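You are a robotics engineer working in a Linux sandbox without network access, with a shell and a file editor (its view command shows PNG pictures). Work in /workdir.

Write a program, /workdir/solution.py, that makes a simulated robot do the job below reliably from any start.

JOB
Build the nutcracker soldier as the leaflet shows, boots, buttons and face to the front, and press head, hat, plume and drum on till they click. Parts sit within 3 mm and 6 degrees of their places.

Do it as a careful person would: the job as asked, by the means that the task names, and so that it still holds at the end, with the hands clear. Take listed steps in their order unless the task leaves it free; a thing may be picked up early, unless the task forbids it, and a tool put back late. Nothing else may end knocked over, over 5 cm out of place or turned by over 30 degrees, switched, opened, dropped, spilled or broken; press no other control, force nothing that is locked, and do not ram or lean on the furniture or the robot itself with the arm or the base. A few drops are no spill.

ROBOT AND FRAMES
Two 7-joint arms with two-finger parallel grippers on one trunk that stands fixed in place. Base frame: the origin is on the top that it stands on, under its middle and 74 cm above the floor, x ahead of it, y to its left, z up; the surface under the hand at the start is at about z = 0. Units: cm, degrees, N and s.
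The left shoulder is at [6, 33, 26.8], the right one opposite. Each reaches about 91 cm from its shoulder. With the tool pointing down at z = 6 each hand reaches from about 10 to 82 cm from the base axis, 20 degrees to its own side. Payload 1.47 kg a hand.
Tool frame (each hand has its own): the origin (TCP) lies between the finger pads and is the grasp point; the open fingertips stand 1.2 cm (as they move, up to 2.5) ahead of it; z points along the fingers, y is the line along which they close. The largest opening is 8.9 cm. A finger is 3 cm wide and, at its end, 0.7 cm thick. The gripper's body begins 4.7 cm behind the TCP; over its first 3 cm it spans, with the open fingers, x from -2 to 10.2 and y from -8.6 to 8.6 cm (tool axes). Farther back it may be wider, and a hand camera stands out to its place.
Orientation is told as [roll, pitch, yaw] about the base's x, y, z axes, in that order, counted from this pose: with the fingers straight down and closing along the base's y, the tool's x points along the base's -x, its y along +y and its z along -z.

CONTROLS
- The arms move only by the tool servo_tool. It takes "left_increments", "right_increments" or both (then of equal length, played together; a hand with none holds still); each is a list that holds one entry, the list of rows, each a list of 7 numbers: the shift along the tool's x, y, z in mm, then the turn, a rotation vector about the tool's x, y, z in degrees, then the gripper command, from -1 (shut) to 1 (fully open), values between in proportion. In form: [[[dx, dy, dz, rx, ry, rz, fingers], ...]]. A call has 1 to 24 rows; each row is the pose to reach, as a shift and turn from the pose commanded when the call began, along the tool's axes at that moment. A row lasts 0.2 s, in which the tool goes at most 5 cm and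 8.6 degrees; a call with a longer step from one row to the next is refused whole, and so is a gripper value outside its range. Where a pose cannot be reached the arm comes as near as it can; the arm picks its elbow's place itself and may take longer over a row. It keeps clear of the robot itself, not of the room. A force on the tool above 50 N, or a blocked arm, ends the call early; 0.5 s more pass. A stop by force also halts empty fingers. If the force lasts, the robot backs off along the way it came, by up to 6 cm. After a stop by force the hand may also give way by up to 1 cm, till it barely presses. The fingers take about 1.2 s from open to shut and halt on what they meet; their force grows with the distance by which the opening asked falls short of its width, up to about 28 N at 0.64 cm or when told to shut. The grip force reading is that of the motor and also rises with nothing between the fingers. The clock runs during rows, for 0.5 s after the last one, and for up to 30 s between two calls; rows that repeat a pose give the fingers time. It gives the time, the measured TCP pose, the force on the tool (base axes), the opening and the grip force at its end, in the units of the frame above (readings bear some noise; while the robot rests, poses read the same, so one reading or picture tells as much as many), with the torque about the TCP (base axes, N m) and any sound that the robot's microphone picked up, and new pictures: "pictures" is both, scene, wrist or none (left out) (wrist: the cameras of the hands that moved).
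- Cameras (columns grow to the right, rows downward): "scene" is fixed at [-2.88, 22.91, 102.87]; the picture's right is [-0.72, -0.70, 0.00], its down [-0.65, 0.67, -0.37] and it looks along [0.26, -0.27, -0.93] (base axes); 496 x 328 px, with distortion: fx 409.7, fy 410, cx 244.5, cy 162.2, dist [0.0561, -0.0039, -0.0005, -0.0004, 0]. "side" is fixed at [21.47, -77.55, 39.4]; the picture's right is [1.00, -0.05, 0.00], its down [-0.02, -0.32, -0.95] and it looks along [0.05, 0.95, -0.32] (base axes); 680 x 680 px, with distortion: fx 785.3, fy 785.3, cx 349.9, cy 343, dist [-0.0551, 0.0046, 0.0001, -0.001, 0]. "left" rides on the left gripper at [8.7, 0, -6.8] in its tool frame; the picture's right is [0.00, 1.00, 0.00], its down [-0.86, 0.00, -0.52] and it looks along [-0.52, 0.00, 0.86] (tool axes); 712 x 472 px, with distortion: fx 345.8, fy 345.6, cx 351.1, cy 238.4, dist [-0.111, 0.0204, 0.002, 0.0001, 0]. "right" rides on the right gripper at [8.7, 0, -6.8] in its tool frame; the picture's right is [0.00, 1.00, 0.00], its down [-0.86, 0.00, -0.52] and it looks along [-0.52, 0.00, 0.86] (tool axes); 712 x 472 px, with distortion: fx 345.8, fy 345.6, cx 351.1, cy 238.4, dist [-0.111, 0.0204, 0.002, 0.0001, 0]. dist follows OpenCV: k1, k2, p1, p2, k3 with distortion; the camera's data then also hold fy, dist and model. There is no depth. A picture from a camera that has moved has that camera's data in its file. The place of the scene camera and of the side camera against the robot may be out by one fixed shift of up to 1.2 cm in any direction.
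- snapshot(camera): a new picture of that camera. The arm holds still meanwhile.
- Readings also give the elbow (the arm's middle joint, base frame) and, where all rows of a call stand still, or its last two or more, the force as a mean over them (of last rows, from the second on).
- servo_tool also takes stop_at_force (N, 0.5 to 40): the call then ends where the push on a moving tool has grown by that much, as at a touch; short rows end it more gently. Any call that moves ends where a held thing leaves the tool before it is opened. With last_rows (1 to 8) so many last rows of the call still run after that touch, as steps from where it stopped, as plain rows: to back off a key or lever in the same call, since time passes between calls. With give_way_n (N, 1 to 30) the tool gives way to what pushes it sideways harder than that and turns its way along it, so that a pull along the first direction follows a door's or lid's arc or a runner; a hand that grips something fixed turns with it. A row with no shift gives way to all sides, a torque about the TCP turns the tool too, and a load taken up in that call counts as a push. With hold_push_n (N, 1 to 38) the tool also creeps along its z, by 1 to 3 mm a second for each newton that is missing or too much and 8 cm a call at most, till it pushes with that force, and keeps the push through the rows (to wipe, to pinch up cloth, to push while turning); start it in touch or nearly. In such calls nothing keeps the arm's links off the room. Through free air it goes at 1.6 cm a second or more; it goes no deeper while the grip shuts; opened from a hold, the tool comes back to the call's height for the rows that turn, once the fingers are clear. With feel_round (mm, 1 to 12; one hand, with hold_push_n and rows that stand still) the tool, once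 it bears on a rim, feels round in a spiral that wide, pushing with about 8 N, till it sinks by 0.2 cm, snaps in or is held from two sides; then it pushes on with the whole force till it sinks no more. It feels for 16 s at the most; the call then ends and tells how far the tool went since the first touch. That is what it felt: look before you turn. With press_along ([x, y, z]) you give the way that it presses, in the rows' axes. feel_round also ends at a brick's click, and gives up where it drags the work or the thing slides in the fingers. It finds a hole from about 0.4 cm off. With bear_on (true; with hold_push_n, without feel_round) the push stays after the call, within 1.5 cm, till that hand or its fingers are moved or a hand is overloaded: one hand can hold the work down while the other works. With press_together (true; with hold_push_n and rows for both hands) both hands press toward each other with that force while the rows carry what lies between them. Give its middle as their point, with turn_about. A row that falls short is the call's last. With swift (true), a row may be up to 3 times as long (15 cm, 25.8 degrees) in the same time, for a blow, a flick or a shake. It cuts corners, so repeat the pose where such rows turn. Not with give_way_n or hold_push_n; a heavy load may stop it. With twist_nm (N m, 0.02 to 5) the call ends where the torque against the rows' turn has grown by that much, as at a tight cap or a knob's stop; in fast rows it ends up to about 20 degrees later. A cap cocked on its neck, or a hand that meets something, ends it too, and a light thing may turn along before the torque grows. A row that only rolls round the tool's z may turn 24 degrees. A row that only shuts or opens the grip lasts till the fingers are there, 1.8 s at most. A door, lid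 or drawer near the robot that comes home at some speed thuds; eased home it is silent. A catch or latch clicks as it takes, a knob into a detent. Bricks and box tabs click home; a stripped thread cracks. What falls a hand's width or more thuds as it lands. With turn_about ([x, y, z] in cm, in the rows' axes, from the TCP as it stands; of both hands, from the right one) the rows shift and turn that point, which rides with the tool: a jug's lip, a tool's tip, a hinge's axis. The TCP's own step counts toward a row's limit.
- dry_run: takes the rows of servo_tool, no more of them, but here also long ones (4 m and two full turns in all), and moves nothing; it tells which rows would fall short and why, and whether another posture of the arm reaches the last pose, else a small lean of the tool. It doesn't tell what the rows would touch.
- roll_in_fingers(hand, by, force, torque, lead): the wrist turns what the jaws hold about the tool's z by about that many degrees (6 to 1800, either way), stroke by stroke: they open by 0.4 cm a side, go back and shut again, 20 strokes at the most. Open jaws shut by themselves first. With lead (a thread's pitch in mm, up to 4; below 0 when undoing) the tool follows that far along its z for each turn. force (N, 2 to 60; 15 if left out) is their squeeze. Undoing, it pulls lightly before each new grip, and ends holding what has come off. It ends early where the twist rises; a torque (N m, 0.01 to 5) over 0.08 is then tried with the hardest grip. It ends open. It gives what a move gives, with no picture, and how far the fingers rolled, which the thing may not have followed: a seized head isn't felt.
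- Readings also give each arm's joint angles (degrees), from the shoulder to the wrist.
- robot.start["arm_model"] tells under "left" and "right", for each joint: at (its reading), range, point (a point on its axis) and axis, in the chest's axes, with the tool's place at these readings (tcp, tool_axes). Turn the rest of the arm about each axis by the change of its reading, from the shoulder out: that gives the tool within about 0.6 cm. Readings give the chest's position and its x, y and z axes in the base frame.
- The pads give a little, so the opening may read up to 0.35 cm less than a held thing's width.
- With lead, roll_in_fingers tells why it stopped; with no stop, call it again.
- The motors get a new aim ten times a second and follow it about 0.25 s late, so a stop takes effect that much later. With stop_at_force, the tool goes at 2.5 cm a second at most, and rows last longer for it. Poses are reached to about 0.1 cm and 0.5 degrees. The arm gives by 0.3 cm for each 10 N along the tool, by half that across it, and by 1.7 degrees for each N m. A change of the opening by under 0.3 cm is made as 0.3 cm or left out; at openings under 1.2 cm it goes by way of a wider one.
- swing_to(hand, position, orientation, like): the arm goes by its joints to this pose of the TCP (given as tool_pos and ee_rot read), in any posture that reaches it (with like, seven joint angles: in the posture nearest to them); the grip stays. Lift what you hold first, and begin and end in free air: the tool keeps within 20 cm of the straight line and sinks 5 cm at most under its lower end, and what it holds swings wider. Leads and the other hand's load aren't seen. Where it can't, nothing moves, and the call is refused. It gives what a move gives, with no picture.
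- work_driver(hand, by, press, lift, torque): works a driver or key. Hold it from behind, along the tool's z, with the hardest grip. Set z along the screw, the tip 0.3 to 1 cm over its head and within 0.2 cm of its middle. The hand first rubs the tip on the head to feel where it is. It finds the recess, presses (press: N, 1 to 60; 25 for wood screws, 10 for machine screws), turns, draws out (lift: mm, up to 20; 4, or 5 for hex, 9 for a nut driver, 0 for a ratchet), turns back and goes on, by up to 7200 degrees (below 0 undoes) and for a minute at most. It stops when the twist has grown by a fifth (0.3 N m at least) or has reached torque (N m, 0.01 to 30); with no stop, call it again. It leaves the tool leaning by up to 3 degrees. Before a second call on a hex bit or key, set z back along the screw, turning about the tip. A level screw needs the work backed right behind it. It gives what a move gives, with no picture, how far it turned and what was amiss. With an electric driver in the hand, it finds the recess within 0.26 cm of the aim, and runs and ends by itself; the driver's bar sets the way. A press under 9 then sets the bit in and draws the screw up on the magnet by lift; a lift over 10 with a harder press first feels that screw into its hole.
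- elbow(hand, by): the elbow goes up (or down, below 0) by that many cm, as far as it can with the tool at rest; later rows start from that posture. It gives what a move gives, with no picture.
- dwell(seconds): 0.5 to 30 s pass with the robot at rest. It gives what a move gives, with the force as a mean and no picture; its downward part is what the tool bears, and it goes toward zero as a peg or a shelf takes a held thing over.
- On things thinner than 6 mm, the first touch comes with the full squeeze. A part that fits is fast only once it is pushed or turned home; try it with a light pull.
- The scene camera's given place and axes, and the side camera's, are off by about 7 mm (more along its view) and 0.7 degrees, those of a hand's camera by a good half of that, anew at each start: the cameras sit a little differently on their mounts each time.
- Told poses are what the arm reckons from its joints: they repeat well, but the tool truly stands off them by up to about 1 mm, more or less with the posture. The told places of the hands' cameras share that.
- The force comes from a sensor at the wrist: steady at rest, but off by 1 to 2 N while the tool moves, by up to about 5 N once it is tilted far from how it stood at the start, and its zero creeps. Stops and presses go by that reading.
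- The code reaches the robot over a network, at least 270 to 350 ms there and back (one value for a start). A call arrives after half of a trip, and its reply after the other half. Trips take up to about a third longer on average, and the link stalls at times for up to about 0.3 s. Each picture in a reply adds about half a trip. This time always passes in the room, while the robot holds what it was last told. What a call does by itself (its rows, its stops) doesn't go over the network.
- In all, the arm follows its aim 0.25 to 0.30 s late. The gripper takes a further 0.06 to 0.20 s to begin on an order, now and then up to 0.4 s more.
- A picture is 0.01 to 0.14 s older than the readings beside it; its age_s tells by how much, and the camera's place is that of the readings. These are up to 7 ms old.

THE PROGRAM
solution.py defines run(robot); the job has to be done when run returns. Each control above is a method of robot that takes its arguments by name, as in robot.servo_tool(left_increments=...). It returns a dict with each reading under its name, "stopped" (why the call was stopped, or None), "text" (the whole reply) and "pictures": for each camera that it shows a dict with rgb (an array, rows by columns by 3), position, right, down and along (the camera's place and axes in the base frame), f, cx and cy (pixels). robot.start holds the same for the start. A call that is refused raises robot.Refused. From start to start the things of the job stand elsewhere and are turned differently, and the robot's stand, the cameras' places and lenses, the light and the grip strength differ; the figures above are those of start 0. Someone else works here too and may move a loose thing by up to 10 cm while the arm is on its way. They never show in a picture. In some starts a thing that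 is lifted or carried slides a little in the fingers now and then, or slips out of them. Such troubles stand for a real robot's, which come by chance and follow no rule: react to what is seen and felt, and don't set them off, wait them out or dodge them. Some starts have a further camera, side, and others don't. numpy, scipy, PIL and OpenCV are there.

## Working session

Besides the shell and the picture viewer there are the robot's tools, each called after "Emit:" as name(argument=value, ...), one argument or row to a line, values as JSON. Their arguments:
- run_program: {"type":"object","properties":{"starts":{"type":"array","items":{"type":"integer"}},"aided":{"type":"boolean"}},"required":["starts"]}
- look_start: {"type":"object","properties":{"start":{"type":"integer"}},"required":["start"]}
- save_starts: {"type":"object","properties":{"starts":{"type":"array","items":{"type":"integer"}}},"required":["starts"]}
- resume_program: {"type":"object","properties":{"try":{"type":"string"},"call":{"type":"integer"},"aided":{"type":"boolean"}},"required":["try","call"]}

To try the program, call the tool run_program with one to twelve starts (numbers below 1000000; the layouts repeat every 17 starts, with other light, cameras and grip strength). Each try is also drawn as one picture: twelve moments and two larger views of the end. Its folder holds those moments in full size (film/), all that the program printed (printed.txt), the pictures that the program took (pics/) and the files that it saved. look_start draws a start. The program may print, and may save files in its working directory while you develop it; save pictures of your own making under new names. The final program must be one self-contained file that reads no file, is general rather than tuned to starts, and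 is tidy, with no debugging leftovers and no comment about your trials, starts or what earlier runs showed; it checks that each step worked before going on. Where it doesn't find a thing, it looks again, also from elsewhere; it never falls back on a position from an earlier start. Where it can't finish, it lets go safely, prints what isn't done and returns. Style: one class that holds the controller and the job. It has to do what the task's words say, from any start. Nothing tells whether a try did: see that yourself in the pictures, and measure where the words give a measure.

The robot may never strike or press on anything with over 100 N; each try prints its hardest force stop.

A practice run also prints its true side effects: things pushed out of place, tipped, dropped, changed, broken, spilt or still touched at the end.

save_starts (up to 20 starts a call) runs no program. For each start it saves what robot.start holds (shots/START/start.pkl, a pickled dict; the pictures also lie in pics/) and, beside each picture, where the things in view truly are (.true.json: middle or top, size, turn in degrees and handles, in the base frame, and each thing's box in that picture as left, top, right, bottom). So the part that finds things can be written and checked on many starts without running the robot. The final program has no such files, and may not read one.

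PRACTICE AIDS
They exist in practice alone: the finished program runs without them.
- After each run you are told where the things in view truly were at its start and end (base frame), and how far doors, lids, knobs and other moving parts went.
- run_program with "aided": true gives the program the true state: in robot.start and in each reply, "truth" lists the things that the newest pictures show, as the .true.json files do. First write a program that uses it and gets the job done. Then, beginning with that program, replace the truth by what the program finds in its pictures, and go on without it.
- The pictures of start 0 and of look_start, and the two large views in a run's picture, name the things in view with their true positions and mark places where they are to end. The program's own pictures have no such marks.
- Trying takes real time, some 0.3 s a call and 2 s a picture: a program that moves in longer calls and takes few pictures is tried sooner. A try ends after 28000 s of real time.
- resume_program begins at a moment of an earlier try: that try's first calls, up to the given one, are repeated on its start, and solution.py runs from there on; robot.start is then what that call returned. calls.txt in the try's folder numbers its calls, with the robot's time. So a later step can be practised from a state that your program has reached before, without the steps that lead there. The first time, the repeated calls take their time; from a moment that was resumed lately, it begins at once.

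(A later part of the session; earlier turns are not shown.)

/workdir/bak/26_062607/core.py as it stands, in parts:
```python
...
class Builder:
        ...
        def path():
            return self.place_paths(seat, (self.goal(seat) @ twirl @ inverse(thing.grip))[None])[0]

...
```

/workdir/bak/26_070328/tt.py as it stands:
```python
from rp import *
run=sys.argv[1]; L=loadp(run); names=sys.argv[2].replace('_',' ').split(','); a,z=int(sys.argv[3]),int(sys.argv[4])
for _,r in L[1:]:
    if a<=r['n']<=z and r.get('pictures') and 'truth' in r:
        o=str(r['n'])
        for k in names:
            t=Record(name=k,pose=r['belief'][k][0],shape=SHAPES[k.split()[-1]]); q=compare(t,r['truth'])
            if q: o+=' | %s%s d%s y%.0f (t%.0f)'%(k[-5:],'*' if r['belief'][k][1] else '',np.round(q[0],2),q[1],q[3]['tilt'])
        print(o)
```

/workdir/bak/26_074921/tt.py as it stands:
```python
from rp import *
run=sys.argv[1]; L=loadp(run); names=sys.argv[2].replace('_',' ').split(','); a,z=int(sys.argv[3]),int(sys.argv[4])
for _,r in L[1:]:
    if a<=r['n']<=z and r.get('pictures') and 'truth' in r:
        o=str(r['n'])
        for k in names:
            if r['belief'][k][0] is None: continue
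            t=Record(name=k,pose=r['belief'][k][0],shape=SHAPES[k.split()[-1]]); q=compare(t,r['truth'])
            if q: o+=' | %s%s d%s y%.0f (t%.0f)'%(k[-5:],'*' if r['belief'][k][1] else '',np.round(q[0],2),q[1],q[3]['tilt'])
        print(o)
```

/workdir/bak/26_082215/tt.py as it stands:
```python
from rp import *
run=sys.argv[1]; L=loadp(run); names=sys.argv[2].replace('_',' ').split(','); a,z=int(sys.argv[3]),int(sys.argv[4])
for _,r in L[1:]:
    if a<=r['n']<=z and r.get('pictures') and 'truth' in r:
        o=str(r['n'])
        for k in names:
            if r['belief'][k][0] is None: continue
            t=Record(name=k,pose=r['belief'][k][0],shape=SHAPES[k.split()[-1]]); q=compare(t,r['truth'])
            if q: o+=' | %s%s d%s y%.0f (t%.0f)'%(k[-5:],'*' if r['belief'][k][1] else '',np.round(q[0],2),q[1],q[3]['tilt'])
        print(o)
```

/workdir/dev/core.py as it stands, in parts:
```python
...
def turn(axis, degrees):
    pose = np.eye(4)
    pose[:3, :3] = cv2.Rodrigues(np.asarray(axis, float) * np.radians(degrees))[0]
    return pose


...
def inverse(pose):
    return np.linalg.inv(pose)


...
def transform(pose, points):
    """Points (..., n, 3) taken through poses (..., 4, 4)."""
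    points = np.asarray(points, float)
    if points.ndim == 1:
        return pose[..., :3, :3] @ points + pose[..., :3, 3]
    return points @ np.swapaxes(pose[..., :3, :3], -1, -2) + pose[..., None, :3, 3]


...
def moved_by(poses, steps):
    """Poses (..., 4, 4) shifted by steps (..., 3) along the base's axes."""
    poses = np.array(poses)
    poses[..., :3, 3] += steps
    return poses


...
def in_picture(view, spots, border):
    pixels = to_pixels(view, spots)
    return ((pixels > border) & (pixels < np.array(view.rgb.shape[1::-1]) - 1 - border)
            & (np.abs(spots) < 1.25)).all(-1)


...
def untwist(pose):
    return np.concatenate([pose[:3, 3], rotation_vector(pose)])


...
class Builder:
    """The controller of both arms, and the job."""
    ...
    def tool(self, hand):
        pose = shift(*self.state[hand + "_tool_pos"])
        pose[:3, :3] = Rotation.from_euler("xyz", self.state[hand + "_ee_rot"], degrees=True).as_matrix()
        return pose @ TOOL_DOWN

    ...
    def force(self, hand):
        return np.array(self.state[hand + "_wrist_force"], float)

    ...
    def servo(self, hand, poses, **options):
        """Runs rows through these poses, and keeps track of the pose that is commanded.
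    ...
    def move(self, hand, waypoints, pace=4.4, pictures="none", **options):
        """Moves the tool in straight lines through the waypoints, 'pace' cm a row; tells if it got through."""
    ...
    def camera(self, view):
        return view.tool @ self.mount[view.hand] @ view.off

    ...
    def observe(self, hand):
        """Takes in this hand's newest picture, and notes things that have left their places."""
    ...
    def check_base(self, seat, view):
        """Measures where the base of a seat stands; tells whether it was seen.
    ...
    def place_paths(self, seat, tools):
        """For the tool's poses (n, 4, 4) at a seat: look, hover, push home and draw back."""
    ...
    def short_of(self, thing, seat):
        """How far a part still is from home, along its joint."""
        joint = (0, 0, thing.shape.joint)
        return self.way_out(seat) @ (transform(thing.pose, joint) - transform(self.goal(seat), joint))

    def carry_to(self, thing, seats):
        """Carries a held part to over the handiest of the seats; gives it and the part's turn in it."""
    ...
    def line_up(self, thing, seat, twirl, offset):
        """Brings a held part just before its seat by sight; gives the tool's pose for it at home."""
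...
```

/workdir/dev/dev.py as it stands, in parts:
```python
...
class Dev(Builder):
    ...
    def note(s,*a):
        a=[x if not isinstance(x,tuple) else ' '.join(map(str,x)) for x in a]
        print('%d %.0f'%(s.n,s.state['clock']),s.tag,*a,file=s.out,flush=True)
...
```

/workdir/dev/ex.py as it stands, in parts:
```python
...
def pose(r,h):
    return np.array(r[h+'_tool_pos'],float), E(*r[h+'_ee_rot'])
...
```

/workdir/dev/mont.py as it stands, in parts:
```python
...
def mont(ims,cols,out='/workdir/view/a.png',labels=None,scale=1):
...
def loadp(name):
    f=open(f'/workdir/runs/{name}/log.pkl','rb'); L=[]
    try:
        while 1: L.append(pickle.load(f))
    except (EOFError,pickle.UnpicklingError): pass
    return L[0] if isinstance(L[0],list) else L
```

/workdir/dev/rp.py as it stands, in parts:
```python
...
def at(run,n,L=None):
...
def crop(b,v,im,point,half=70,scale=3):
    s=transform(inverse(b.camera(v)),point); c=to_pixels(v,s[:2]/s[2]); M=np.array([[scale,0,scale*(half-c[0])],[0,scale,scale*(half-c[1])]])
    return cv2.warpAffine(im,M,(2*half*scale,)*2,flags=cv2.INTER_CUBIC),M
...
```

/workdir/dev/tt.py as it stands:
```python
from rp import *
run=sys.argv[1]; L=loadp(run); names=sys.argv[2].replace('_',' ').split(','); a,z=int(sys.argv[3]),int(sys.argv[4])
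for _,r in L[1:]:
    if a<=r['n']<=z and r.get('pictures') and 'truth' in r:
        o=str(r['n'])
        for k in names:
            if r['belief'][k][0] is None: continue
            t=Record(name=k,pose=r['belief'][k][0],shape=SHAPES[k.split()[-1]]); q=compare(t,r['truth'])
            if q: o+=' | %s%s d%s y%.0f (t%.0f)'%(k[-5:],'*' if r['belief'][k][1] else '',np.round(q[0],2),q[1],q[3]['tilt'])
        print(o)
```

```bash
cd /workdir/dev && grep -E "leg" ../runs/014_start3/notes.txt | grep -E " in |STOP|put|plan|line" | head -75 | cut -c1-190
```

```text
35 150 other leg plan right plinth 7.1 [  1.15   1.96   4.33  53.95 -94.24  41.4 ]
44 175 other leg put failed
53 194 other leg put failed
61 212 other leg line True [-0.16 -0.1   4.11 -0.39 -0.19 -0.15] [-0.   -0.03  0.03 -0.35  0.    0.13]
62 214 other leg line True [-0.   -0.    1.75  0.02 -0.12  0.43] [ 0.   -0.02  0.03 -0.33 -0.01  0.14]
63 216 other leg in [ 0.82  0.01 -0.25 -0.05 -0.18  0.09] [-0.1  0.   0.3] 0.85
64 219 other leg in [-0.04 -0.   -0.01 -0.15 -0.08  0.11] [ 0.1 -0.1  1.3] -0.04
79 263 other leg plan left plinth 0.5 [ -0.02  -0.01   6.43 -42.81 159.78   5.64]
86 285 other leg line True [-1.21  0.11  4.05  0.17 -0.09  0.13] [ 0.    0.01  0.    0.03 -0.03  0.13]
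87 288 other leg line True [ 0.04 -0.03  1.65  0.17 -0.07  0.21] [-0.    0.01  0.    0.04 -0.    0.1 ]
88 290 other leg STOP touch
88 290 other leg in [-0.27 -0.02 -1.14 -0.17 -0.15 -0.18] [ 0.3  0.1 -0.4] 1.17
89 292 other leg line True [-0.03 -0.03  1.63 -0.23  0.12 -0.33] [ 0.    0.01  0.    0.09 -0.01  0.06]
90 293 other leg line True [ 0.11  0.02  1.72 -0.26  0.11 -0.26] [ 0.    0.01  0.    0.07 -0.01  0.11]
91 296 other leg STOP touch
91 296 other leg in [-0.21  0.01 -1.07 -0.17 -0.18 -0.18] [-0.6 -0.1 -0.2] 1.09
92 297 other leg line True [-0.04 -0.02  1.69  0.16  0.    0.36] [-0.    0.01  0.    0.08  0.01  0.13]
93 299 other leg line True [-0.08  0.06  1.76 -0.25  0.12 -0.14] [-0.    0.01  0.    0.07  0.01  0.13]
94 301 other leg STOP touch
94 301 other leg in [-0.28 -0.   -1.12  0.29  0.23  0.09] [0.  0.5 0.1] 1.16
95 303 other leg line True [-0.07  0.12  1.71  0.19 -0.09  0.32] [-0.    0.01  0.    0.07  0.    0.14]
96 304 other leg line True [ 0.04 -0.14  1.69  0.21 -0.1   0.42] [-0.    0.01  0.    0.08  0.    0.24]
97 307 other leg STOP touch
97 307 other leg in [-0.32 -0.03 -1.18 -0.11 -0.19  0.12] [-0.1 -0.2  0.4] 1.22
98 308 other leg line True [-0.01 -0.17  1.7  -0.21  0.12 -0.23] [-0.    0.01  0.    0.11  0.01  0.09]
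99 310 other leg line True [-0.03  0.11  1.78 -0.24  0.11 -0.27] [-0.    0.01  0.    0.09  0.    0.1 ]
100 312 other leg STOP touch
100 312 other leg in [-0.28  0.01 -1.14  0.09  0.22 -0.26] [0.3 0.2 0.3] 1.18
101 314 other leg line True [-0.03  0.12  1.73  0.33 -0.14 -0.17] [-0.    0.01  0.    0.08  0.01  0.13]
102 315 other leg line True [-0.08  0.03  1.73  0.26 -0.17 -0.14] [-0.    0.01  0.    0.09  0.02  0.18]
103 318 other leg STOP touch
103 318 other leg in [-0.31  0.03 -1.13 -0.1  -0.27  0.17] [0.1 0.1 0.3] 1.17
104 319 other leg line True [-0.1  -0.05  1.71 -0.17  0.06  0.36] [-0.01  0.01  0.    0.11  0.04  0.2 ]
105 321 other leg line True [ 0.11 -0.13  1.68 -0.18  0.03  0.29] [-0.    0.01  0.    0.11  0.01  0.12]
106 323 other leg STOP touch
106 323 other leg in [-0.27  0.08 -1.14  0.06  0.12 -0.31] [-0.2 -0.5  0.3] 1.17
107 325 other leg line True [ 0.16 -0.06  1.74 -0.18  0.07 -0.33] [-0.    0.01  0.    0.1   0.04  0.03]
108 326 other leg line True [ 0.16 -0.06  1.73 -0.09  0.11 -0.3 ] [-0.    0.01  0.    0.12  0.04  0.03]
109 329 other leg STOP touch
109 329 other leg in [-0.26 -0.05 -1.23  0.1   0.14  0.29] [ 0.1 -0.5  0.6] 1.26
110 330 other leg line True [ 0.26  0.04  1.71  0.31 -0.11  0.35] [-0.    0.01  0.    0.07  0.03  0.15]
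111 332 other leg line True [-0.1   0.2   1.68  0.33 -0.12  0.28] [-0.    0.01  0.    0.09  0.02  0.11]
112 334 other leg STOP touch
112 334 other leg in [-0.32  0.05 -1.21  0.1   0.13  0.17] [ 0.2 -0.1  0.5] 1.25
113 335 other leg line True [ 0.02  0.09  1.68 -0.05  0.01  0.23] [-0.    0.01  0.    0.1   0.03  0.01]
114 337 other leg line True [-0.12 -0.19  1.71 -0.08  0.09  0.25] [-0.    0.01  0.    0.13  0.02  0.03]
115 339 other leg STOP touch
115 339 other leg in [-0.32 -0.01 -1.23 -0.04  0.01 -0.25] [-0.3  0.1  0.3] 1.27
116 341 other leg line True [-0.08 -0.16  1.76 -0.05  0.01 -0.25] [-0.    0.01  0.    0.1   0.03  0.05]
117 342 other leg line True [ 0.08  0.17  1.7  -0.03  0.   -0.25] [-0.    0.01  0.    0.12  0.02  0.07]
118 345 other leg STOP touch
118 345 other leg in [-0.26  0.03 -1.19  0.09  0.02  0.23] [0.2 0.1 0.4] 1.22
119 346 other leg line True [ 0.13  0.2   1.7   0.39 -0.2   0.46] [-0.    0.01  0.    0.09  0.03  0.23]
120 348 other leg line True [-0.12  0.    1.68 -0.05  0.01 -0.1 ] [-0.    0.01  0.    0.1   0.03  0.14]
121 350 other leg STOP touch
121 350 other leg in [-0.35 -0.06 -1.14  0.06 -0.07  0.09] [-0.1  0.3  0.7] 1.19
122 352 other leg line True [-0.2   0.04  1.64 -0.05 -0.02 -0.11] [-0.    0.01  0.    0.1   0.01  0.14]
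123 354 other leg line True [ 0.01 -0.16  1.71  0.17  0.44  0.33] [-0.    0.01  0.    0.13  0.02  0.09]
124 356 other leg STOP touch
124 356 other leg in [-0.29  0.04 -1.19 -0.54  0.3  -0.23] [-0.2 -0.1  0.2] 1.22
125 357 other leg put failed
129 369 other leg line True [-1.2   0.11  4.07  0.14 -0.13 -0.15] [-0.01  0.01  0.    0.1   0.03  0.15]
130 372 other leg line True [ 0.04 -0.04  1.66  0.18 -0.12  0.  ] [-0.01  0.01  0.    0.14  0.04  0.16]
131 374 other leg in [-0.21 -0.01 -0.83 -0.09 -0.19  0.02] [ 0.  -0.1  0.1] 0.85
132 377 other leg STOP touch
132 377 other leg in [-0.01 -0.02 -0.03  0.21  0.21  0.02] [-0.2 -0.1  0.6] 0.03
138 395 one leg plan left plinth 1.4 [ -0.45   0.     7.9    0.   135.     0.  ]
145 415 one leg line True [ 1.19 -0.    4.06 -0.19 -0.02 -0.1 ] [-0.    0.    0.   -0.   -0.01  0.02]
146 417 one leg line True [ 0.06 -0.07  1.72 -0.23 -0.03 -0.06] [-0.    0.    0.   -0.   -0.01  0.02]
147 420 one leg STOP touch
147 420 one leg in [-0.81 -0.   -0.82  0.1   0.08 -0.12] [-0.2 -0.3  0.3] 1.15
148 421 one leg line True [ 0.04 -0.03  1.72  0.25 -0.21 -0.03] [-0.    0.    0.   -0.   -0.01  0.02]
149 423 one leg line True [ 0.12  0.08  1.69  0.24 -0.23 -0.09] [-0.    0.    0.   -0.   -0.01  0.02]
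150 425 one leg STOP touch
150 425 one leg in [-0.81 -0.03 -0.83 -0.09 -0.24  0.22] [ 0.  -0.1  0.2] 1.16
```

```bash
cd /workdir/dev && cat > q8.py <<'E'
from rp import *
import re
# contacts of one sequence in the plinth's frame
run=sys.argv[1]; a,z=int(sys.argv[2]),int(sys.argv[3]); L=loadp(run); R={r['n']:r for t,r in L[1:]}
for l in open(f'/workdir/runs/{run}/notes.txt'):
    m=re.match(r'(\d+) \d+ (.*?) (in) (.*)',l+' ')
    if not m or 'STOP' in l or not a<=int(m[1])<=z: continue
    n,name,h=int(m[1]),m[2],float(l.split()[-1]); kind=name.split()[-1]; B=R[n]['belief']; p=B[name][0]
    g=min([B[s.base][0]@s.offset for s in STEPS[kind]],key=lambda g:np.linalg.norm(g[:2,3]-p[:2,3]))
    b=Builder.__new__(Builder); b.state=R[n]; hand=B[name][1]; T=b.tool(hand); f=b.force(hand); mo=np.array(R[n][hand+'_moment']); b.state=R[n-1] if 'left_tool_pos' in R[n-1] else R[n-2]; f0=b.force(hand); m0=np.array(b.state[hand+'_moment'])
    print(n,name,(inverse(g)@p)[:3,3],'tool',(inverse(g)@T)[:3,3],'F',g[:3,:3].T@(f-f0),'M',100*g[:3,:3].T@(mo-m0),'cam',transform(inverse(g)@T,CAMERA_MOUNT[:3,3]).round(0),'base',B['plinth'][0][:2,3], (R[n]['stopped'] or '')[:0])
E
export OMP_NUM_THREADS=1 OPENBLAS_NUM_THREADS=1; python3 q8.py 014_start3 0 260; python3 - <<'E'
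import sys; sys.path.insert(0,'/workdir/dev')
from rp import *
L=loadp('014_start3')
for t,r in L[1:]:
    if r.get('stopped'): print(r['n'],r['text'][:1200]); break
E
```

```text
63 other leg [28.39 -9.47  1.46] tool [27.28 -7.55  5.76] F [0.05 0.09 0.3 ] M [ 3.28  3.9  -4.  ] cam [25. -4. 16.] base [34.25 11.53] 
64 other leg [28.4  -9.47  0.58] tool [27.3  -7.55  4.87] F [-0.18 -0.13  1.  ] M [-6.48 -5.57  4.  ] cam [25. -4. 15.] base [34.25 11.53] 
88 other leg [-0.01 -0.02  1.17] tool [-0.04 -0.07  7.57] F [-0.06 -0.31 -0.4 ] M [ 4.86 -1.53  0.  ] cam [-9. -5. 12.] base [34.28 11.53] 
91 other leg [0.03 0.04 1.09] tool [ 0.01 -0.    7.49] F [ 0.2   0.57 -0.2 ] M [ 1.19 -4.07 -1.  ] cam [-9. -5. 12.] base [34.25 11.57] 
94 other leg [-0.11 -0.    1.16] tool [-0.12  0.01  7.56] F [ 0.44 -0.24  0.1 ] M [-3.51  1.92  1.  ] cam [-9. -5. 12.] base [34.17 11.6 ] 
97 other leg [ 0.03 -0.1   1.22] tool [ 0.   -0.15  7.62] F [-0.13  0.18  0.4 ] M [0.96 1.76 1.  ] cam [-9. -5. 12.] base [34.21 11.6 ] 
100 other leg [-0.04  0.07  1.18] tool [-0.05  0.07  7.58] F [ 0.03 -0.36  0.3 ] M [-4.87  1.52  0.99] cam [-9. -5. 12.] base [34.19 11.6 ] 
103 other leg [-0.08  0.01  1.17] tool [-0.12 -0.05  7.57] F [ 0.04 -0.14  0.3 ] M [-0.96 -1.76 -0.  ] cam [-9. -5. 12.] base [34.19 11.6 ] 
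106 other leg [ 0.01 -0.02  1.17] tool [-0.   -0.02  7.58] F [-0.34  0.42  0.3 ] M [ 0.56  3.11 -1.  ] cam [-9. -5. 12.] base [34.19 11.61] 
109 other leg [ 0.13 -0.09  1.26] tool [ 0.12 -0.11  7.66] F [-0.49  0.15  0.6 ] M [3.59 0.32 0.  ] cam [-9. -5. 12.] base [34.19 11.6 ] 
112 other leg [-0.12  0.19  1.25] tool [-0.13  0.18  7.65] F [-0.18 -0.13  0.5 ] M [-1.92 -3.51 -0.  ] cam [-9. -5. 12.] base [34.2  11.64] 
115 other leg [-0.09 -0.17  1.27] tool [-0.11 -0.19  7.67] F [0.23 0.22 0.3 ] M [ 2.63 -1.44 -1.  ] cam [-9. -5. 12.] base [34.18 11.6 ] 
118 other leg [0.03 0.14 1.22] tool [0.01 0.12 7.62] F [-0.01 -0.22  0.4 ] M [ 0.88 -0.48  0.  ] cam [-9. -5. 12.] base [34.17 11.61] 
121 other leg [-0.1  -0.03  1.19] tool [-0.13 -0.06  7.59] F [ 0.31 -0.06  0.7 ] M [ 1.68 -3.19  1.  ] cam [-9. -5. 12.] base [34.14 11.59] 
124 other leg [-0.01 -0.11  1.22] tool [ 0.03 -0.16  7.63] F [0.01 0.22 0.2 ] M [1.83 1.28 1.  ] cam [-9. -5. 12.] base [34.16 11.58] 
131 other leg [0.01 0.   0.85] tool [-0.02 -0.04  7.26] F [-0.09  0.05  0.1 ] M [-0.8   2.71  1.  ] cam [-9. -5. 12.] base [34.18 11.61] 
132 other leg [ 0.   -0.04  0.03] tool [-0.01 -0.04  6.44] F [0.1  0.18 0.5 ] M [-1.51 -4.87 -2.  ] cam [-9. -5. 11.] base [34.18 11.61] 
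147 one leg [-0.01 -0.03  1.15] tool [-0.5  -0.05  9.1 ] F [-0.17  0.32  0.3 ] M [ 1.76 -0.96  0.  ] cam [-11.  -1.   8.] base [34.19 11.63] 
150 one leg [0.11 0.05 1.16] tool [-0.42 -0.03  9.11] F [-0.09  0.05  0.2 ] M [-0.87  0.48 -1.  ] cam [-11.  -1.   8.] base [34.19 11.6 ] 
153 one leg [-0.06 -0.01  1.2 ] tool [-0.51 -0.06  9.15] F [0.54 0.16 0.6 ] M [-1.36 -0.4  -1.  ] cam [-11.  -1.   8.] base [34.11 11.63] 
156 one leg [ 0.02 -0.04  1.13] tool [-0.51 -0.1   9.07] F [0.05 0.09 0.1 ] M [ 0.09  2.23 -1.01] cam [-11.  -1.   8.] base [34.11 11.64] 
159 one leg [-0.    0.08  1.13] tool [-0.45  0.04  9.08] F [0.32 0.17 0.  ] M [-0.79  2.71 -1.01] cam [-11.  -1.   8.] base [34.13 11.65] 
162 one leg [ 0.01 -0.03  1.13] tool [-0.54 -0.09  9.07] F [0.58 0.02 0.6 ] M [ 3.98 -1.04  2.01] cam [-11.  -1.   8.] base [34.1 11.6] 
165 one leg [ 0.04 -0.04  1.11] tool [-0.42 -0.08  9.06] F [-0.09  0.05  0.2 ] M [-0.87  0.47 -2.  ] cam [-11.  -1.   8.] base [34.09 11.6 ] 
168 one leg [0.12 0.01 1.15] tool [-0.41 -0.06  9.09] F [-0.54  0.07  0.3 ] M [-2.23  0.08 -2.01] cam [-11.  -1.   8.] base [34.15 11.59] 
171 one leg [-0.11  0.08  1.33] tool [-0.55  0.04  9.28] F [-0.09  0.05 -0.1 ] M [-0.08 -2.24 -0.99] cam [-12.  -1.   8.] base [34.14 11.62] 
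174 one leg [-0.04 -0.09  1.18] tool [-0.57 -0.12  9.12] F [0.41 0.34 0.2 ] M [ 4.31 -4.62  1.02] cam [-12.  -1.   8.] base [34.1  11.66] 
177 one leg [0.05 0.09 1.16] tool [-0.42  0.04  9.11] F [ 0.03 -0.36  0.1 ] M [-4.87  1.52 -0.02] cam [-11.  -1.   8.] base [34.16 11.6 ] 
180 one leg [-0.19 -0.06  1.31] tool [-0.71 -0.08  9.26] F [-0.17  0.32  0.6 ] M [-0.87  0.48 -2.  ] cam [-12.  -1.   8.] base [34.13 11.61] 
183 one leg [ 0.01 -0.05  1.16] tool [-0.45 -0.11  9.11] F [-0.02  0.58  0.5 ] M [4.07 1.19 0.01] cam [-11.  -1.   8.] base [34.14 11.62] 
190 one leg [ 0.05 -0.06  1.11] tool [-0.49 -0.1   9.05] F [-0.18  0.1  -0.1 ] M [-1.44 -2.63  0.  ] cam [-11.  -1.   8.] base [34.14 11.61] 
193 one leg [0.11 0.07 0.92] tool [-0.36  0.    8.87] F [-0.   0.   0.4] M [-1.19  4.07  0.99] cam [-11.  -1.   8.] base [34.15 11.62] 
194 one leg [0.1  0.07 0.46] tool [-0.37  0.01  8.41] F [-0.04  0.13 -0.4 ] M [ 0.8  -2.72 -0.99] cam [-11.  -1.   7.] base [34.15 11.62] 
210 coat [-0.01  0.    1.33] tool [-0.31  0.75  6.12] F [-0.36 -0.03  0.8 ] M [ 1.68 -3.19  0.01] cam [-3.  9. 13.] base [34.11 11.64] 
213 coat [0.01 0.02 1.31] tool [-0.3   0.77  6.1 ] F [0.23 0.22 1.2 ] M [-3.11  0.56 -0.01] cam [-4.  9. 13.] base [34.09 11.66] 
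216 coat [-0.12  0.03  1.3 ] tool [-0.42  0.78  6.09] F [-0.23 -0.21  1.2 ] M [ 1.67 -3.19  0.01] cam [-4.  9. 13.] base [34.11 11.66] 
219 coat [ 0.02 -0.11  1.33] tool [-0.28  0.65  6.12] F [-0.18  0.1   1.  ] M [-2.32 -2.15  0.  ] cam [-3.  9. 13.] base [34.1  11.68] 
222 coat [-0.04  0.09  1.32] tool [-0.34  0.81  6.12] F [ 0.04 -0.13  1.2 ] M [-1.84 -1.28  0.  ] cam [-3.  9. 13.] base [34.1  11.64] 
225 coat [-0.11 -0.04  1.34] tool [-0.4   0.72  6.13] F [ 0.17 -0.32  1.  ] M [ 1.67 -3.19  0.01] cam [-4.  9. 13.] base [34.11 11.65] 
228 coat [ 0.09 -0.06  1.33] tool [-0.21  0.67  6.12] F [-0.05 -0.09  1.  ] M [ 0.96  1.76 -0.  ] cam [-3.  9. 13.] base [34.09 11.68] 
231 coat [ 0.07 -0.    1.34] tool [-0.21  0.76  6.13] F [0.27 0.08 1.  ] M [-0.96 -1.75  1.  ] cam [-3.  9. 13.] base [34.09 11.69] 
234 coat [-0.09  0.16  1.33] tool [-0.4   0.87  6.13] F [-0.04  0.14  1.  ] M [-2.63  1.44 -0.01] cam [-4.  9. 13.] base [34.1  11.67] 
237 coat [-0.12 -0.18  1.33] tool [-0.43  0.59  6.12] F [0.05 0.09 1.1 ] M [-3.2  -1.67  1.  ] cam [-4.  9. 13.] base [34.11 11.67] 
240 coat [0.08 0.14 1.34] tool [-0.22  0.87  6.13] F [-0.18  0.1   1.  ] M [-0.96 -1.75  0.  ] cam [-3.  9. 13.] base [34.09 11.67] 
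243 coat [-0.12 -0.05  1.33] tool [-0.41  0.72  6.12] F [0.18 0.13 1.1 ] M [ 2.63 -1.44  1.01] cam [-4.  9. 13.] base [34.1  11.67] 
246 coat [ 0.11 -0.2   1.35] tool [-0.19  0.54  6.14] F [0.13 0.04 0.8 ] M [4.07 1.19 0.  ] cam [-3.  9. 13.] base [34.07 11.64] 
255 coat [-0.02  0.04  1.34] tool [-0.31  0.76  6.14] F [ 0.03 -0.36  1.1 ] M [ 5.74 -2.    0.01] cam [-3.  9. 13.] base [34.11 11.65] 
258 coat [0.03 0.03 1.34] tool [-0.26  0.77  6.14] F [0.18 0.13 1.1 ] M [ 0.31 -3.59  1.01] cam [-3.  9. 13.] base [34.1  11.68] 
88 clock: 290.1
left_tool_pos: [34.26, 10.05, 8.07]
left_ee_rot: [0.3, -15.1, 148.2]
left_wrist_force: [0.1, 0.1, -0.2]
left_moment: [-0.02, 0.01, 0.01]
left_opening: 2.07
left_gripper_force: 27.9
left_joint angles: [7.6, 5.8, 30.6, 135.8, -1.2, 54.1, 7.5]
left_elbow: [13.01, 29.38, 55.5]
right_tool_pos: [22.99, -61.94, 61.81]
right_ee_rot: [1.5, -5.0, -15.0]
right_wrist_force: [0.0, -0.1, 0.3]
right_moment: [0.02, -0.01, 0.01]
right_opening: 3.15
right_gripper_force: 0.0
right_joint angles: [73.5, -6.7, -126.1, 38.1, -1.6, 134.9, 140.8]
right_elbow: [8.19, -40.4, 55.49]
left joints allow a turn about the tool's z of: [180.0, -170.0]
chest position: [-0.02, 0.03, 26.8]
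chest axes: [[1.0, 0.0, 0.0], [0.0, 1.0, 0.0], [0.0, 0.0, 1.0]]
stopped in row 6 (left hand): the force on the tool changed by as much as was asked; the commanded pose now lies on the row's line, as far along as the tool got
```

```bash
cd /workdir/dev && ls ../runs/014_start3/cp* | tr '\n' ' '; cat > e6.py <<'E'
from dev import *
import dev
class E(Dev):
    def put(s,thing,seats):
        hand=thing.hand; seat,twirl=s.carry_to(thing,seats); rng=np.random.default_rng(1)
        for trial in range(12):
            r=(0.07,0.14,0.21)[trial%3]; off=turn(Z,rng.uniform(0,360))[:3,0]*r
            for mode in 'BCD':
                home=s.line_up(thing,seat,twirl,off)
                if home is None: s.note('no line'); raise SystemError
                p0=s.things['plinth'].pose[:2,3].copy(); rest=s.force(hand)
                s.move(hand,[moved_by(home,(seat.depth-0.45)*Z)],pace=0.15,stop_at_force=8 if mode=='B' else 3)
                h0=s.short_of(thing,seat)
                if h0>1 and mode=='C':
                    a=s.aim[hand]; k=np.arange(1,23)
                    steps=np.column_stack([np.cos(k*.6),np.sin(k*.6),0*k])*(0.16*np.minimum(1,np.minimum(k,22-k)/3))[:,None]-np.outer(np.minimum(0.04*k+0.06,0.2)+0.006*k,Z)
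                    s.servo(hand,moved_by([a]*len(k),steps),pictures='none',stop_at_force=14)
                if h0>1 and mode=='D':
                    a=s.aim[hand]; k=np.arange(1,23)
                    steps=np.column_stack([np.cos(k*.6),np.sin(k*.6),0*k])*(0.16*np.minimum(1,np.minimum(k,22-k)/3))[:,None]
                    s.servo(hand,moved_by([a]*len(k),steps),pictures='none',hold_push_n=3,press_along=(a[:3,:3].T@-Z).tolist())
                h1=s.short_of(thing,seat); f=s.force(hand)-rest
                s.move(hand,s.place_paths(seat,home[None])[0,1:2],pace=0.3,pictures='wrist')
                v=s.observe(hand); s.check_base(seat,v)
                s.note('TRIAL',mode,r,'h %.2f %.2f'%(h0,h1),f,'plinth',s.things['plinth'].pose[:2,3]-p0,untwist(inverse(thing.taken)@thing.grip))
        raise SystemError
def run(robot): dev.run(robot,E)
E
cat > ../solution.py <<'E'
import sys
sys.path.insert(0,'/workdir/dev')
from e6 import run
E
grep -n "plan" ../runs/014_start3/notes.txt | head -4
```

```text
../runs/014_start3/cp136.pkl ../runs/014_start3/cp198.pkl ../runs/014_start3/cp27.pkl ../runs/014_start3/cp309.pkl ../runs/014_start3/cp325.pkl ../runs/014_start3/cp349.pkl ../runs/014_start3/cp369.pkl ../runs/014_start3/cp396.pkl ../runs/014_start3/cp410.pkl ../runs/014_start3/cp429.pkl ../runs/014_start3/cp447.pkl ../runs/014_start3/cp466.pkl ../runs/014_start3/cp496.pkl ../runs/014_start3/cp498.pkl ../runs/014_start3/cp77.pkl 2:35 150 other leg plan right plinth 7.1 [  1.15   1.96   4.33  53.95 -94.24  41.4 ]
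18:79 263 other leg plan left plinth 0.5 [ -0.02  -0.01   6.43 -42.81 159.78   5.64]
109:138 395 one leg plan left plinth 1.4 [ -0.45   0.     7.9    0.   135.     0.  ]
207:200 535 coat plan left plinth 0.4 [  0.38  -0.65   4.82 155.88 -90.     0.  ]
```

```bash
cd /workdir/dev && echo "014_start3 77" > resume.txt; head -5 ../runs/014_start3/calls.txt; sed -n 76,79p ../runs/014_start3/calls.txt | cut -c1-150
```

```text
1 1.1 s servo_tool
2 2.4 s servo_tool
3 6.2 s swing_to
4 9.1 s servo_tool
5 14.9 s swing_to
76 260.3 s servo_tool
77 263.3 s servo_tool
78 267.3 s servo_tool
79 271.6 s servo_tool
```

Emit:
resume_program(
  try="014_start3",
  call=77,
  aided=true,
)

```text
start 3: the program ran to its end; ended at 647 s after 140 calls; force stops 0; side effects: nc leg1 is still touched; picture: runs/015_start3/film.png
truly, at the start (base frame, cm): nutcracker plinth middle [34.3, 11.5, 1.6], turned 119.0 degrees; booted leg middle [45.9, 28.8, 1.1], turned -124.0 degrees; booted leg middle [29.0, 27.7, 4.8], turned 74.0 degrees; soldier coat middle [19.9, -18.1, 3.9], turned -44.0 degrees; soldier arm middle [46.7, 51.1, 3.7], turned 119.0 degrees; soldier arm middle [48.4, 45.0, 3.7], turned -19.0 degrees; gilt staff middle [41.8, 35.6, 8.3], turned -91.0 degrees; soldier head middle [25.2, -5.8, 1.9], turned 70.0 degrees; soldier hat middle [42.6, -3.8, 1.9], turned 138.0 degrees; hat plume middle [41.8, 41.5, 3.2], turned -91.0 degrees; toy drum middle [35.9, -16.7, 1.4], turned 6.0 degrees; art brush middle [44.0, 63.2, 12.6], turned -72.0 degrees; art brush middle [45.0, 63.8, 12.6], turned -40.0 degrees; art brush middle [45.5, 65.5, 12.6], turned 8.0 degrees; art brush middle [44.8, 66.5, 12.5], turned 5.0 degrees; nutcracker leaflet middle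 [64.1, 15.8, 13.3], turned -90.0 degrees
truly, at the end (base frame, cm): nutcracker plinth middle [32.1, 11.8, 1.6], turned 121.0 degrees; booted leg middle [27.7, 42.3, 5.9], turned 180.0 degrees; booted leg middle [31.2, 12.7, 6.8], turned 121.0 degrees; soldier coat middle [19.9, -18.1, 3.9], turned -44.0 degrees; soldier arm middle [46.7, 51.1, 3.7], turned 119.0 degrees; soldier arm middle [48.4, 45.0, 3.7], turned -19.0 degrees; gilt staff middle [41.8, 35.6, 8.3], turned -91.0 degrees; soldier head middle [25.2, -5.8, 1.9], turned 70.0 degrees; soldier hat middle [42.6, -3.8, 1.9], turned 138.0 degrees; hat plume middle [41.7, 41.5, 3.2], turned -91.0 degrees; toy drum middle [35.9, -16.7, 1.4], turned 6.0 degrees; drying rack middle [34.7, 38.6, 1.2], turned -91.0 degrees; nutcracker leaflet middle [64.1, 15.8, 13.3], turned -90.0 degrees
Traceback (most recent call last):
  File "/workdir/dev/dev.py", line 39, in run
    b.build()
    ~~~~~~~^^
  File "/workdir/dev/core.py", line 2109, in build
    self.work_on(thing, seats)
    ~~~~~~~~~~~~^^^^^^^^^^^^^^
  File "/workdir/dev/core.py", line 2060, in work_on
    self.deliver(thing, plan.seat)
    ~~~~~~~~~~~~^^^^^^^^^^^^^^^^^^
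  File "/workdir/dev/core.py", line 1953, in deliver
    if not thing.hand or self.put(thing, [seat]):
                         ~~~~~~~~^^^^^^^^^^^^^^^
  File "/workdir/dev/e6.py", line 26, in put
    raise SystemError
SystemError

real 337 cpu 38 mem 156
```

```bash
cd /workdir/dev && grep TRIAL ../runs/015_start3/notes.txt | cut -c1-170
```

```text
89 307 one leg TRIAL B 0.07 h 0.83 0.83 [ 0.  -0.3  0. ] plinth [-0.05 -0.  ] [ 0.   -0.    0.    0.01  0.03 -0.21]
93 319 one leg TRIAL C 0.07 h 1.16 0.90 [ 0.4 -0.1  0.4] plinth [-0.1  -0.01] [ 0.   -0.    0.   -0.01  0.02 -0.2 ]
96 325 one leg TRIAL D 0.07 h 0.81 0.81 [0.1 0.  0.2] plinth [-0.07 -0.01] [-0.   -0.01  0.   -0.02  0.04 -0.4 ]
99 330 one leg TRIAL B 0.14 h 1.21 1.21 [-0.6  0.5  0.7] plinth [ 0.06 -0.01] [-0.   -0.   -0.   -0.    0.05 -0.38]
103 342 one leg TRIAL C 0.14 h 1.21 0.92 [ 0.6 -0.2  0.1] plinth [ 0.12 -0.05] [-0.    0.   -0.    0.01  0.06 -0.18]
107 354 one leg TRIAL D 0.14 h 1.26 0.05 [-0.8 -1.2  3.2] plinth [ 0.08 -0.02] [-0.    0.    0.    0.02  0.06 -0.14]
110 359 one leg TRIAL B 0.21 h 1.23 1.23 [-0.2 -0.2  1. ] plinth [0.   0.01] [-0.    0.    0.    0.03  0.04 -0.06]
114 371 one leg TRIAL C 0.21 h 1.24 0.92 [0.5 0.2 0. ] plinth [0.1 0.1] [-0.    0.01 -0.    0.06  0.05 -0.21]
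118 382 one leg TRIAL D 0.21 h 1.26 0.06 [ 0.8 -1.1  2.7] plinth [0.05 0.21] [-0.    0.01  0.    0.05  0.08 -0.25]
121 388 one leg TRIAL B 0.07 h 1.16 1.16 [-0.4  0.2  0.8] plinth [ 0.02 -0.02] [ 0.    0.    0.    0.04  0.   -0.18]
125 400 one leg TRIAL C 0.07 h 1.18 0.86 [-0.1 -0.9  0.1] plinth [ 0.1  -0.07] [ 0.   -0.    0.    0.04  0.01 -0.03]
129 412 one leg TRIAL D 0.07 h 1.14 0.06 [-0.2 -1.3  3.1] plinth [-0.   -0.02] [ 0.    0.01  0.    0.06  0.   -0.13]
132 418 one leg TRIAL B 0.14 h 0.83 0.83 [ 0.1 -0.4  0.1] plinth [-0.14  0.12] [ 0.    0.    0.    0.04  0.01 -0.34]
136 430 one leg TRIAL C 0.14 h 1.19 0.90 [ 0.2 -0.5  0.2] plinth [-0.11  0.13] [ 0.    0.01  0.    0.08  0.02 -0.16]
140 442 one leg TRIAL D 0.14 h 1.13 0.06 [-1.   0.1  3.8] plinth [0.02 0.07] [ 0.    0.    0.    0.06  0.05 -0.2 ]
143 448 one leg TRIAL B 0.21 h 0.81 0.81 [0.  0.  0.1] plinth [-0.27  0.1 ] [ 0.   -0.    0.    0.02  0.03 -0.11]
147 459 one leg TRIAL C 0.21 h 1.19 0.88 [ 0.3 -0.3  0.1] plinth [-0.09  0.03] [ 0.    0.    0.    0.05  0.03 -0.28]
151 471 one leg TRIAL D 0.21 h 1.21 0.06 [-0.6 -0.5  2.8] plinth [-0.29  0.14] [-0.   -0.01  0.01  0.01  0.06 -0.01]
154 477 one leg TRIAL B 0.07 h 0.83 0.83 [-0.2  0.   0.3] plinth [ 0.   -0.01] [-0.    0.    0.    0.06  0.06 -0.3 ]
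158 489 one leg TRIAL C 0.07 h 1.23 0.95 [ 0.  -0.5  0.4] plinth [-0.01 -0.05] [-0.   -0.    0.    0.04  0.06 -0.12]
162 500 one leg TRIAL D 0.07 h 1.22 0.05 [ 0.2 -1.1  2.8] plinth [-0.03 -0.06] [-0.   -0.    0.    0.03  0.07 -0.33]
165 507 one leg TRIAL B 0.14 h 0.85 0.85 [-0.7 -0.1  0.3] plinth [-0.13  0.11] [ 0.   -0.    0.    0.04  0.02 -0.03]
169 518 one leg TRIAL C 0.14 h 1.15 0.88 [ 0.5 -0.3  0.3] plinth [-0.19  0.1 ] [-0.    0.    0.    0.05  0.1  -0.1 ]
173 530 one leg TRIAL D 0.14 h 1.16 0.05 [-0.5 -1.2  2.9] plinth [-0.19  0.06] [-0.    0.    0.    0.05  0.08 -0.17]
176 536 one leg TRIAL B 0.21 h 1.16 1.16 [-0.1  0.   0. ] plinth [-0.04 -0.04] [ 0.    0.    0.01  0.04  0.03 -0.14]
180 547 one leg TRIAL C 0.21 h 1.37 1.00 [-0.4 -0.2  0.2] plinth [-0.2  -0.15] [-0.   -0.    0.01  0.04  0.05 -0.09]
184 559 one leg TRIAL D 0.21 h 1.36 0.05 [ 0.7 -1.2  2.9] plinth [-0.26 -0.08] [ 0.    0.    0.01  0.04  0.05 -0.19]
187 565 one leg TRIAL B 0.07 h 1.18 1.18 [-0.2  0.4  0.2] plinth [-0.03  0.01] [-0.    0.01  0.01  0.1   0.07 -0.32]
191 576 one leg TRIAL C 0.07 h 1.16 0.87 [ 0.3 -0.5  0. ] plinth [0.02 0.04] [-0.    0.    0.01  0.06  0.06 -0.18]
195 588 one leg TRIAL D 0.07 h 1.19 0.04 [-0.1 -1.3  2.8] plinth [-0.02  0.04] [-0.    0.    0.    0.05  0.09 -0.12]
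198 594 one leg TRIAL B 0.14 h 1.26 1.26 [-0.1  0.3  0.7] plinth [ 0.02 -0.  ] [ 0.    0.    0.01  0.06  0.03 -0.3 ]
202 606 one leg TRIAL C 0.14 h 1.28 0.96 [-0.1 -0.4  0. ] plinth [-0.05 -0.18] [-0.   -0.    0.01  0.01  0.08 -0.08]
206 617 one leg TRIAL D 0.14 h 1.22 0.04 [-0.6  0.4  1.1] plinth [-0.03 -0.11] [ 0.    0.    0.01  0.05  0.03 -0.04]
209 623 one leg TRIAL B 0.21 h 1.19 1.19 [0.  0.6 0.5] plinth [0.01 0.01] [ 0.   -0.    0.01  0.02  0.05 -0.11]
213 634 one leg TRIAL C 0.21 h 1.33 1.01 [ 0.  -0.5  0.1] plinth [-0.2  -0.04] [ 0.   -0.    0.01  0.03  0.04  0.07]
217 646 one leg TRIAL D 0.21 h 1.35 0.04 [-0.3 -0.1  3.2] plinth [-0.23 -0.05] [-0.   -0.    0.01  0.02  0.06 -0.06]
```

```bash
cd /workdir/dev && export OMP_NUM_THREADS=1 OPENBLAS_NUM_THREADS=1; grep " coat " ../runs/014_start3/notes.txt | grep -vE "line|STOP| in " | head -12| cut -c1-160;  python3 tt.py 014_start3 coat 0 30 | tail -4; python3 tt.py 014_start3 coat 196 210; grep " coat " ../runs/014_start1/notes.txt | grep -vE "line|STOP| in " | head -12| cut -c1-160; python3 tt.py 014_start1 coat 0 130 | awk 'NR%1==0' | tail -22; cat q4.py
```

```text
200 535 coat plan left plinth 0.4 [  0.38  -0.65   4.82 155.88 -90.     0.  ]
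202 540 coat inspect 0.01 0.2 []
206 549 coat grip [  -0.07    0.09   -0.01   -0.06    0.01 -171.22]
206 549 coat firm 0.97 160 [ 0.   -0.   -0.   -0.   -0.01 -0.17]
208 556 coat firm 0.96 156 [-0.    0.    0.   -0.02  0.02 -0.07]
209 559 coat firm 0.97 158 [-0.    0.    0.    0.01  0.01 -0.14]
211 563 coat firm 0.95 154 [-0.    0.    0.    0.01  0.03 -0.17]
212 565 coat firm 0.95 156 [-0.    0.    0.   -0.    0.02 -0.36]
214 568 coat firm 0.98 157 [-0.    0.    0.    0.02 -0.    0.16]
215 570 coat firm 0.97 162 [ 0.    0.    0.    0.   -0.   -0.02]
217 574 coat firm 0.95 153 [-0.    0.01  0.    0.02  0.    0.09]
218 576 coat firm 0.98 160 [ 0.    0.    0.    0.01  0.   -0.01]
20 | coat d[-0.03 -0.02 -0.05] y109 (t0)
24 | coat d[-0.03 -0.02 -0.05] y109 (t0)
26 | coat d[-0.03 -0.02 -0.05] y109 (t0)
27 | coat d[-0.03 -0.02 -0.05] y109 (t0)
197 | coat d[-0.02 -0.01 -0.05] y111 (t0)
198 | coat d[-0.02 -0.01 -0.05] y111 (t0)
199 | coat d[-0.02 -0.01 -0.05] y111 (t0)
200 | coat d[-0.02 -0.01 -0.05] y111 (t0)
202 | coat d[-0.01 -0.03 -0.04] y111 (t0)
203 | coat d[-0.02 -0.02 -0.04] y111 (t0)
206 | coat* d[ 0.06 -0.02  0.04] y111 (t0)
208 | coat* d[0.07 0.05 0.05] y-61 (t0)
209 | coat* d[-0.02  0.01  0.04] y-61 (t0)
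132 456 coat plan left plinth 0.5 [  -0.17    0.29    4.78 -148.44   85.7    19.54]
134 460 coat inspect 0.01 0.9 []
138 469 coat grip [  -0.01   -0.01    0.03   -0.17    0.53 -169.76]
138 469 coat firm 0.98 214 [ 0.    0.   -0.    0.01 -0.02 -0.21]
139 473 coat firm 0.97 202 [-0.    0.01  0.    0.06  0.09 -0.  ]
140 476 coat firm 0.96 203 [-0.01  0.    0.    0.06  0.11 -0.02]
141 478 coat firm 0.96 200 [-0.01  0.01  0.    0.06  0.09  0.05]
142 479 coat firm 0.97 204 [-0.01  0.01  0.    0.07  0.08  0.01]
144 483 coat firm 0.97 204 [-0.01  0.01  0.    0.07  0.09 -0.  ]
145 485 coat firm 0.95 199 [-0.    0.01  0.    0.09  0.09 -0.  ]
147 489 coat firm 0.97 204 [-0.01  0.    0.    0.04  0.1  -0.04]
148 490 coat firm 0.95 197 [-0.    0.01  0.    0.07  0.08  0.06]
72 | coat d[-0.04  0.03 -0.05] y121 (t0)
76 | coat d[-0.04  0.03 -0.05] y121 (t0)
77 | coat d[-0.04  0.03 -0.05] y121 (t0)
81 | coat d[-0.04  0.03 -0.05] y121 (t0)
84 | coat d[-0.04  0.03 -0.05] y121 (t0)
86 | coat d[-0.04  0.03 -0.05] y121 (t0)
87 | coat d[-0.04  0.03 -0.05] y121 (t0)
90 | coat d[-0.04  0.03 -0.05] y121 (t0)
93 | coat d[-0.04  0.03 -0.05] y121 (t0)
94 | coat d[-0.04  0.03 -0.05] y121 (t0)
102 | coat d[-0.04  0.03 -0.05] y121 (t0)
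106 | coat d[-0.04  0.03 -0.05] y121 (t0)
107 | coat d[-0.04  0.03 -0.05] y121 (t0)
108 | coat d[-0.04  0.03 -0.05] y121 (t0)
112 | coat d[-0.04  0.03 -0.05] y121 (t0)
115 | coat d[-0.04  0.03 -0.05] y121 (t0)
116 | coat d[-0.04  0.03 -0.05] y121 (t0)
119 | coat d[-0.04  0.03 -0.05] y121 (t0)
121 | coat d[-0.04  0.03 -0.05] y121 (t0)
122 | coat d[-0.04  0.03 -0.05] y121 (t0)
129 | coat d[-0.04  0.03 -0.05] y121 (t0)
130 | coat d[-0.04  0.03 -0.05] y121 (t0)
from rp import *
class B(Builder):
    def note(s,*a): pass
for run,name,ns in (('012_start9','one leg',(16,19)),('012_start7','other leg',(45,48))):
    L=loadp(run); V=[]
    for n in ns: b,v,r=at(run,n,L); t=b.things[name]; V.append(v)
    p=t.pose
    for e in (0,-40,90,180):
        t.pose=p@turn(Z,e); b.backdrop(V); b.fit([b.at_rest(t)],V,(6,3)); sh=b.find_spin(t,V,b.at_rest); print(run,e,sh,untwist(inverse(p)@t.pose))
```

```bash
cd /workdir/dev && export OMP_NUM_THREADS=1 OPENBLAS_NUM_THREADS=1; python3 - <<'E'
from rp import *
ims=[];lab=[]
for run,ns in (('014_start3',None),):
    L=loadp(run); pics=[r['n'] for t,r in L[1:] if r.get('pictures') and r['n']<=19]+[199,200,202,206]
    print(pics)
    b2,_,_=at(run,27,L)
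    for n in pics:
        b,v,r=at(run,n,L); b.mount=b2.mount
        if n<27:
            for k in b.things: b.things[k].pose=b2.things[k].pose
        t=b.things['coat']; c=transform(t.pose,(0,0,3.5)); s=transform(inverse(b.camera(v)),c)
        if not in_picture(v,s[:2]/s[2],0): continue
        half=int(346*6/s[2]); im,M=crop(b,v,(255*(v.rgb/255)**.7).astype('u1'),c,half,150/half if 0 else max(1,round(150/half))); ims.append(cv2.resize(im,(300,300))); lab.append(str(n))
mont(ims,4,labels=lab)
E
```

```text
[4, 6, 7, 8, 11, 12, 13, 14, 17, 19, 199, 200, 202, 206]
```

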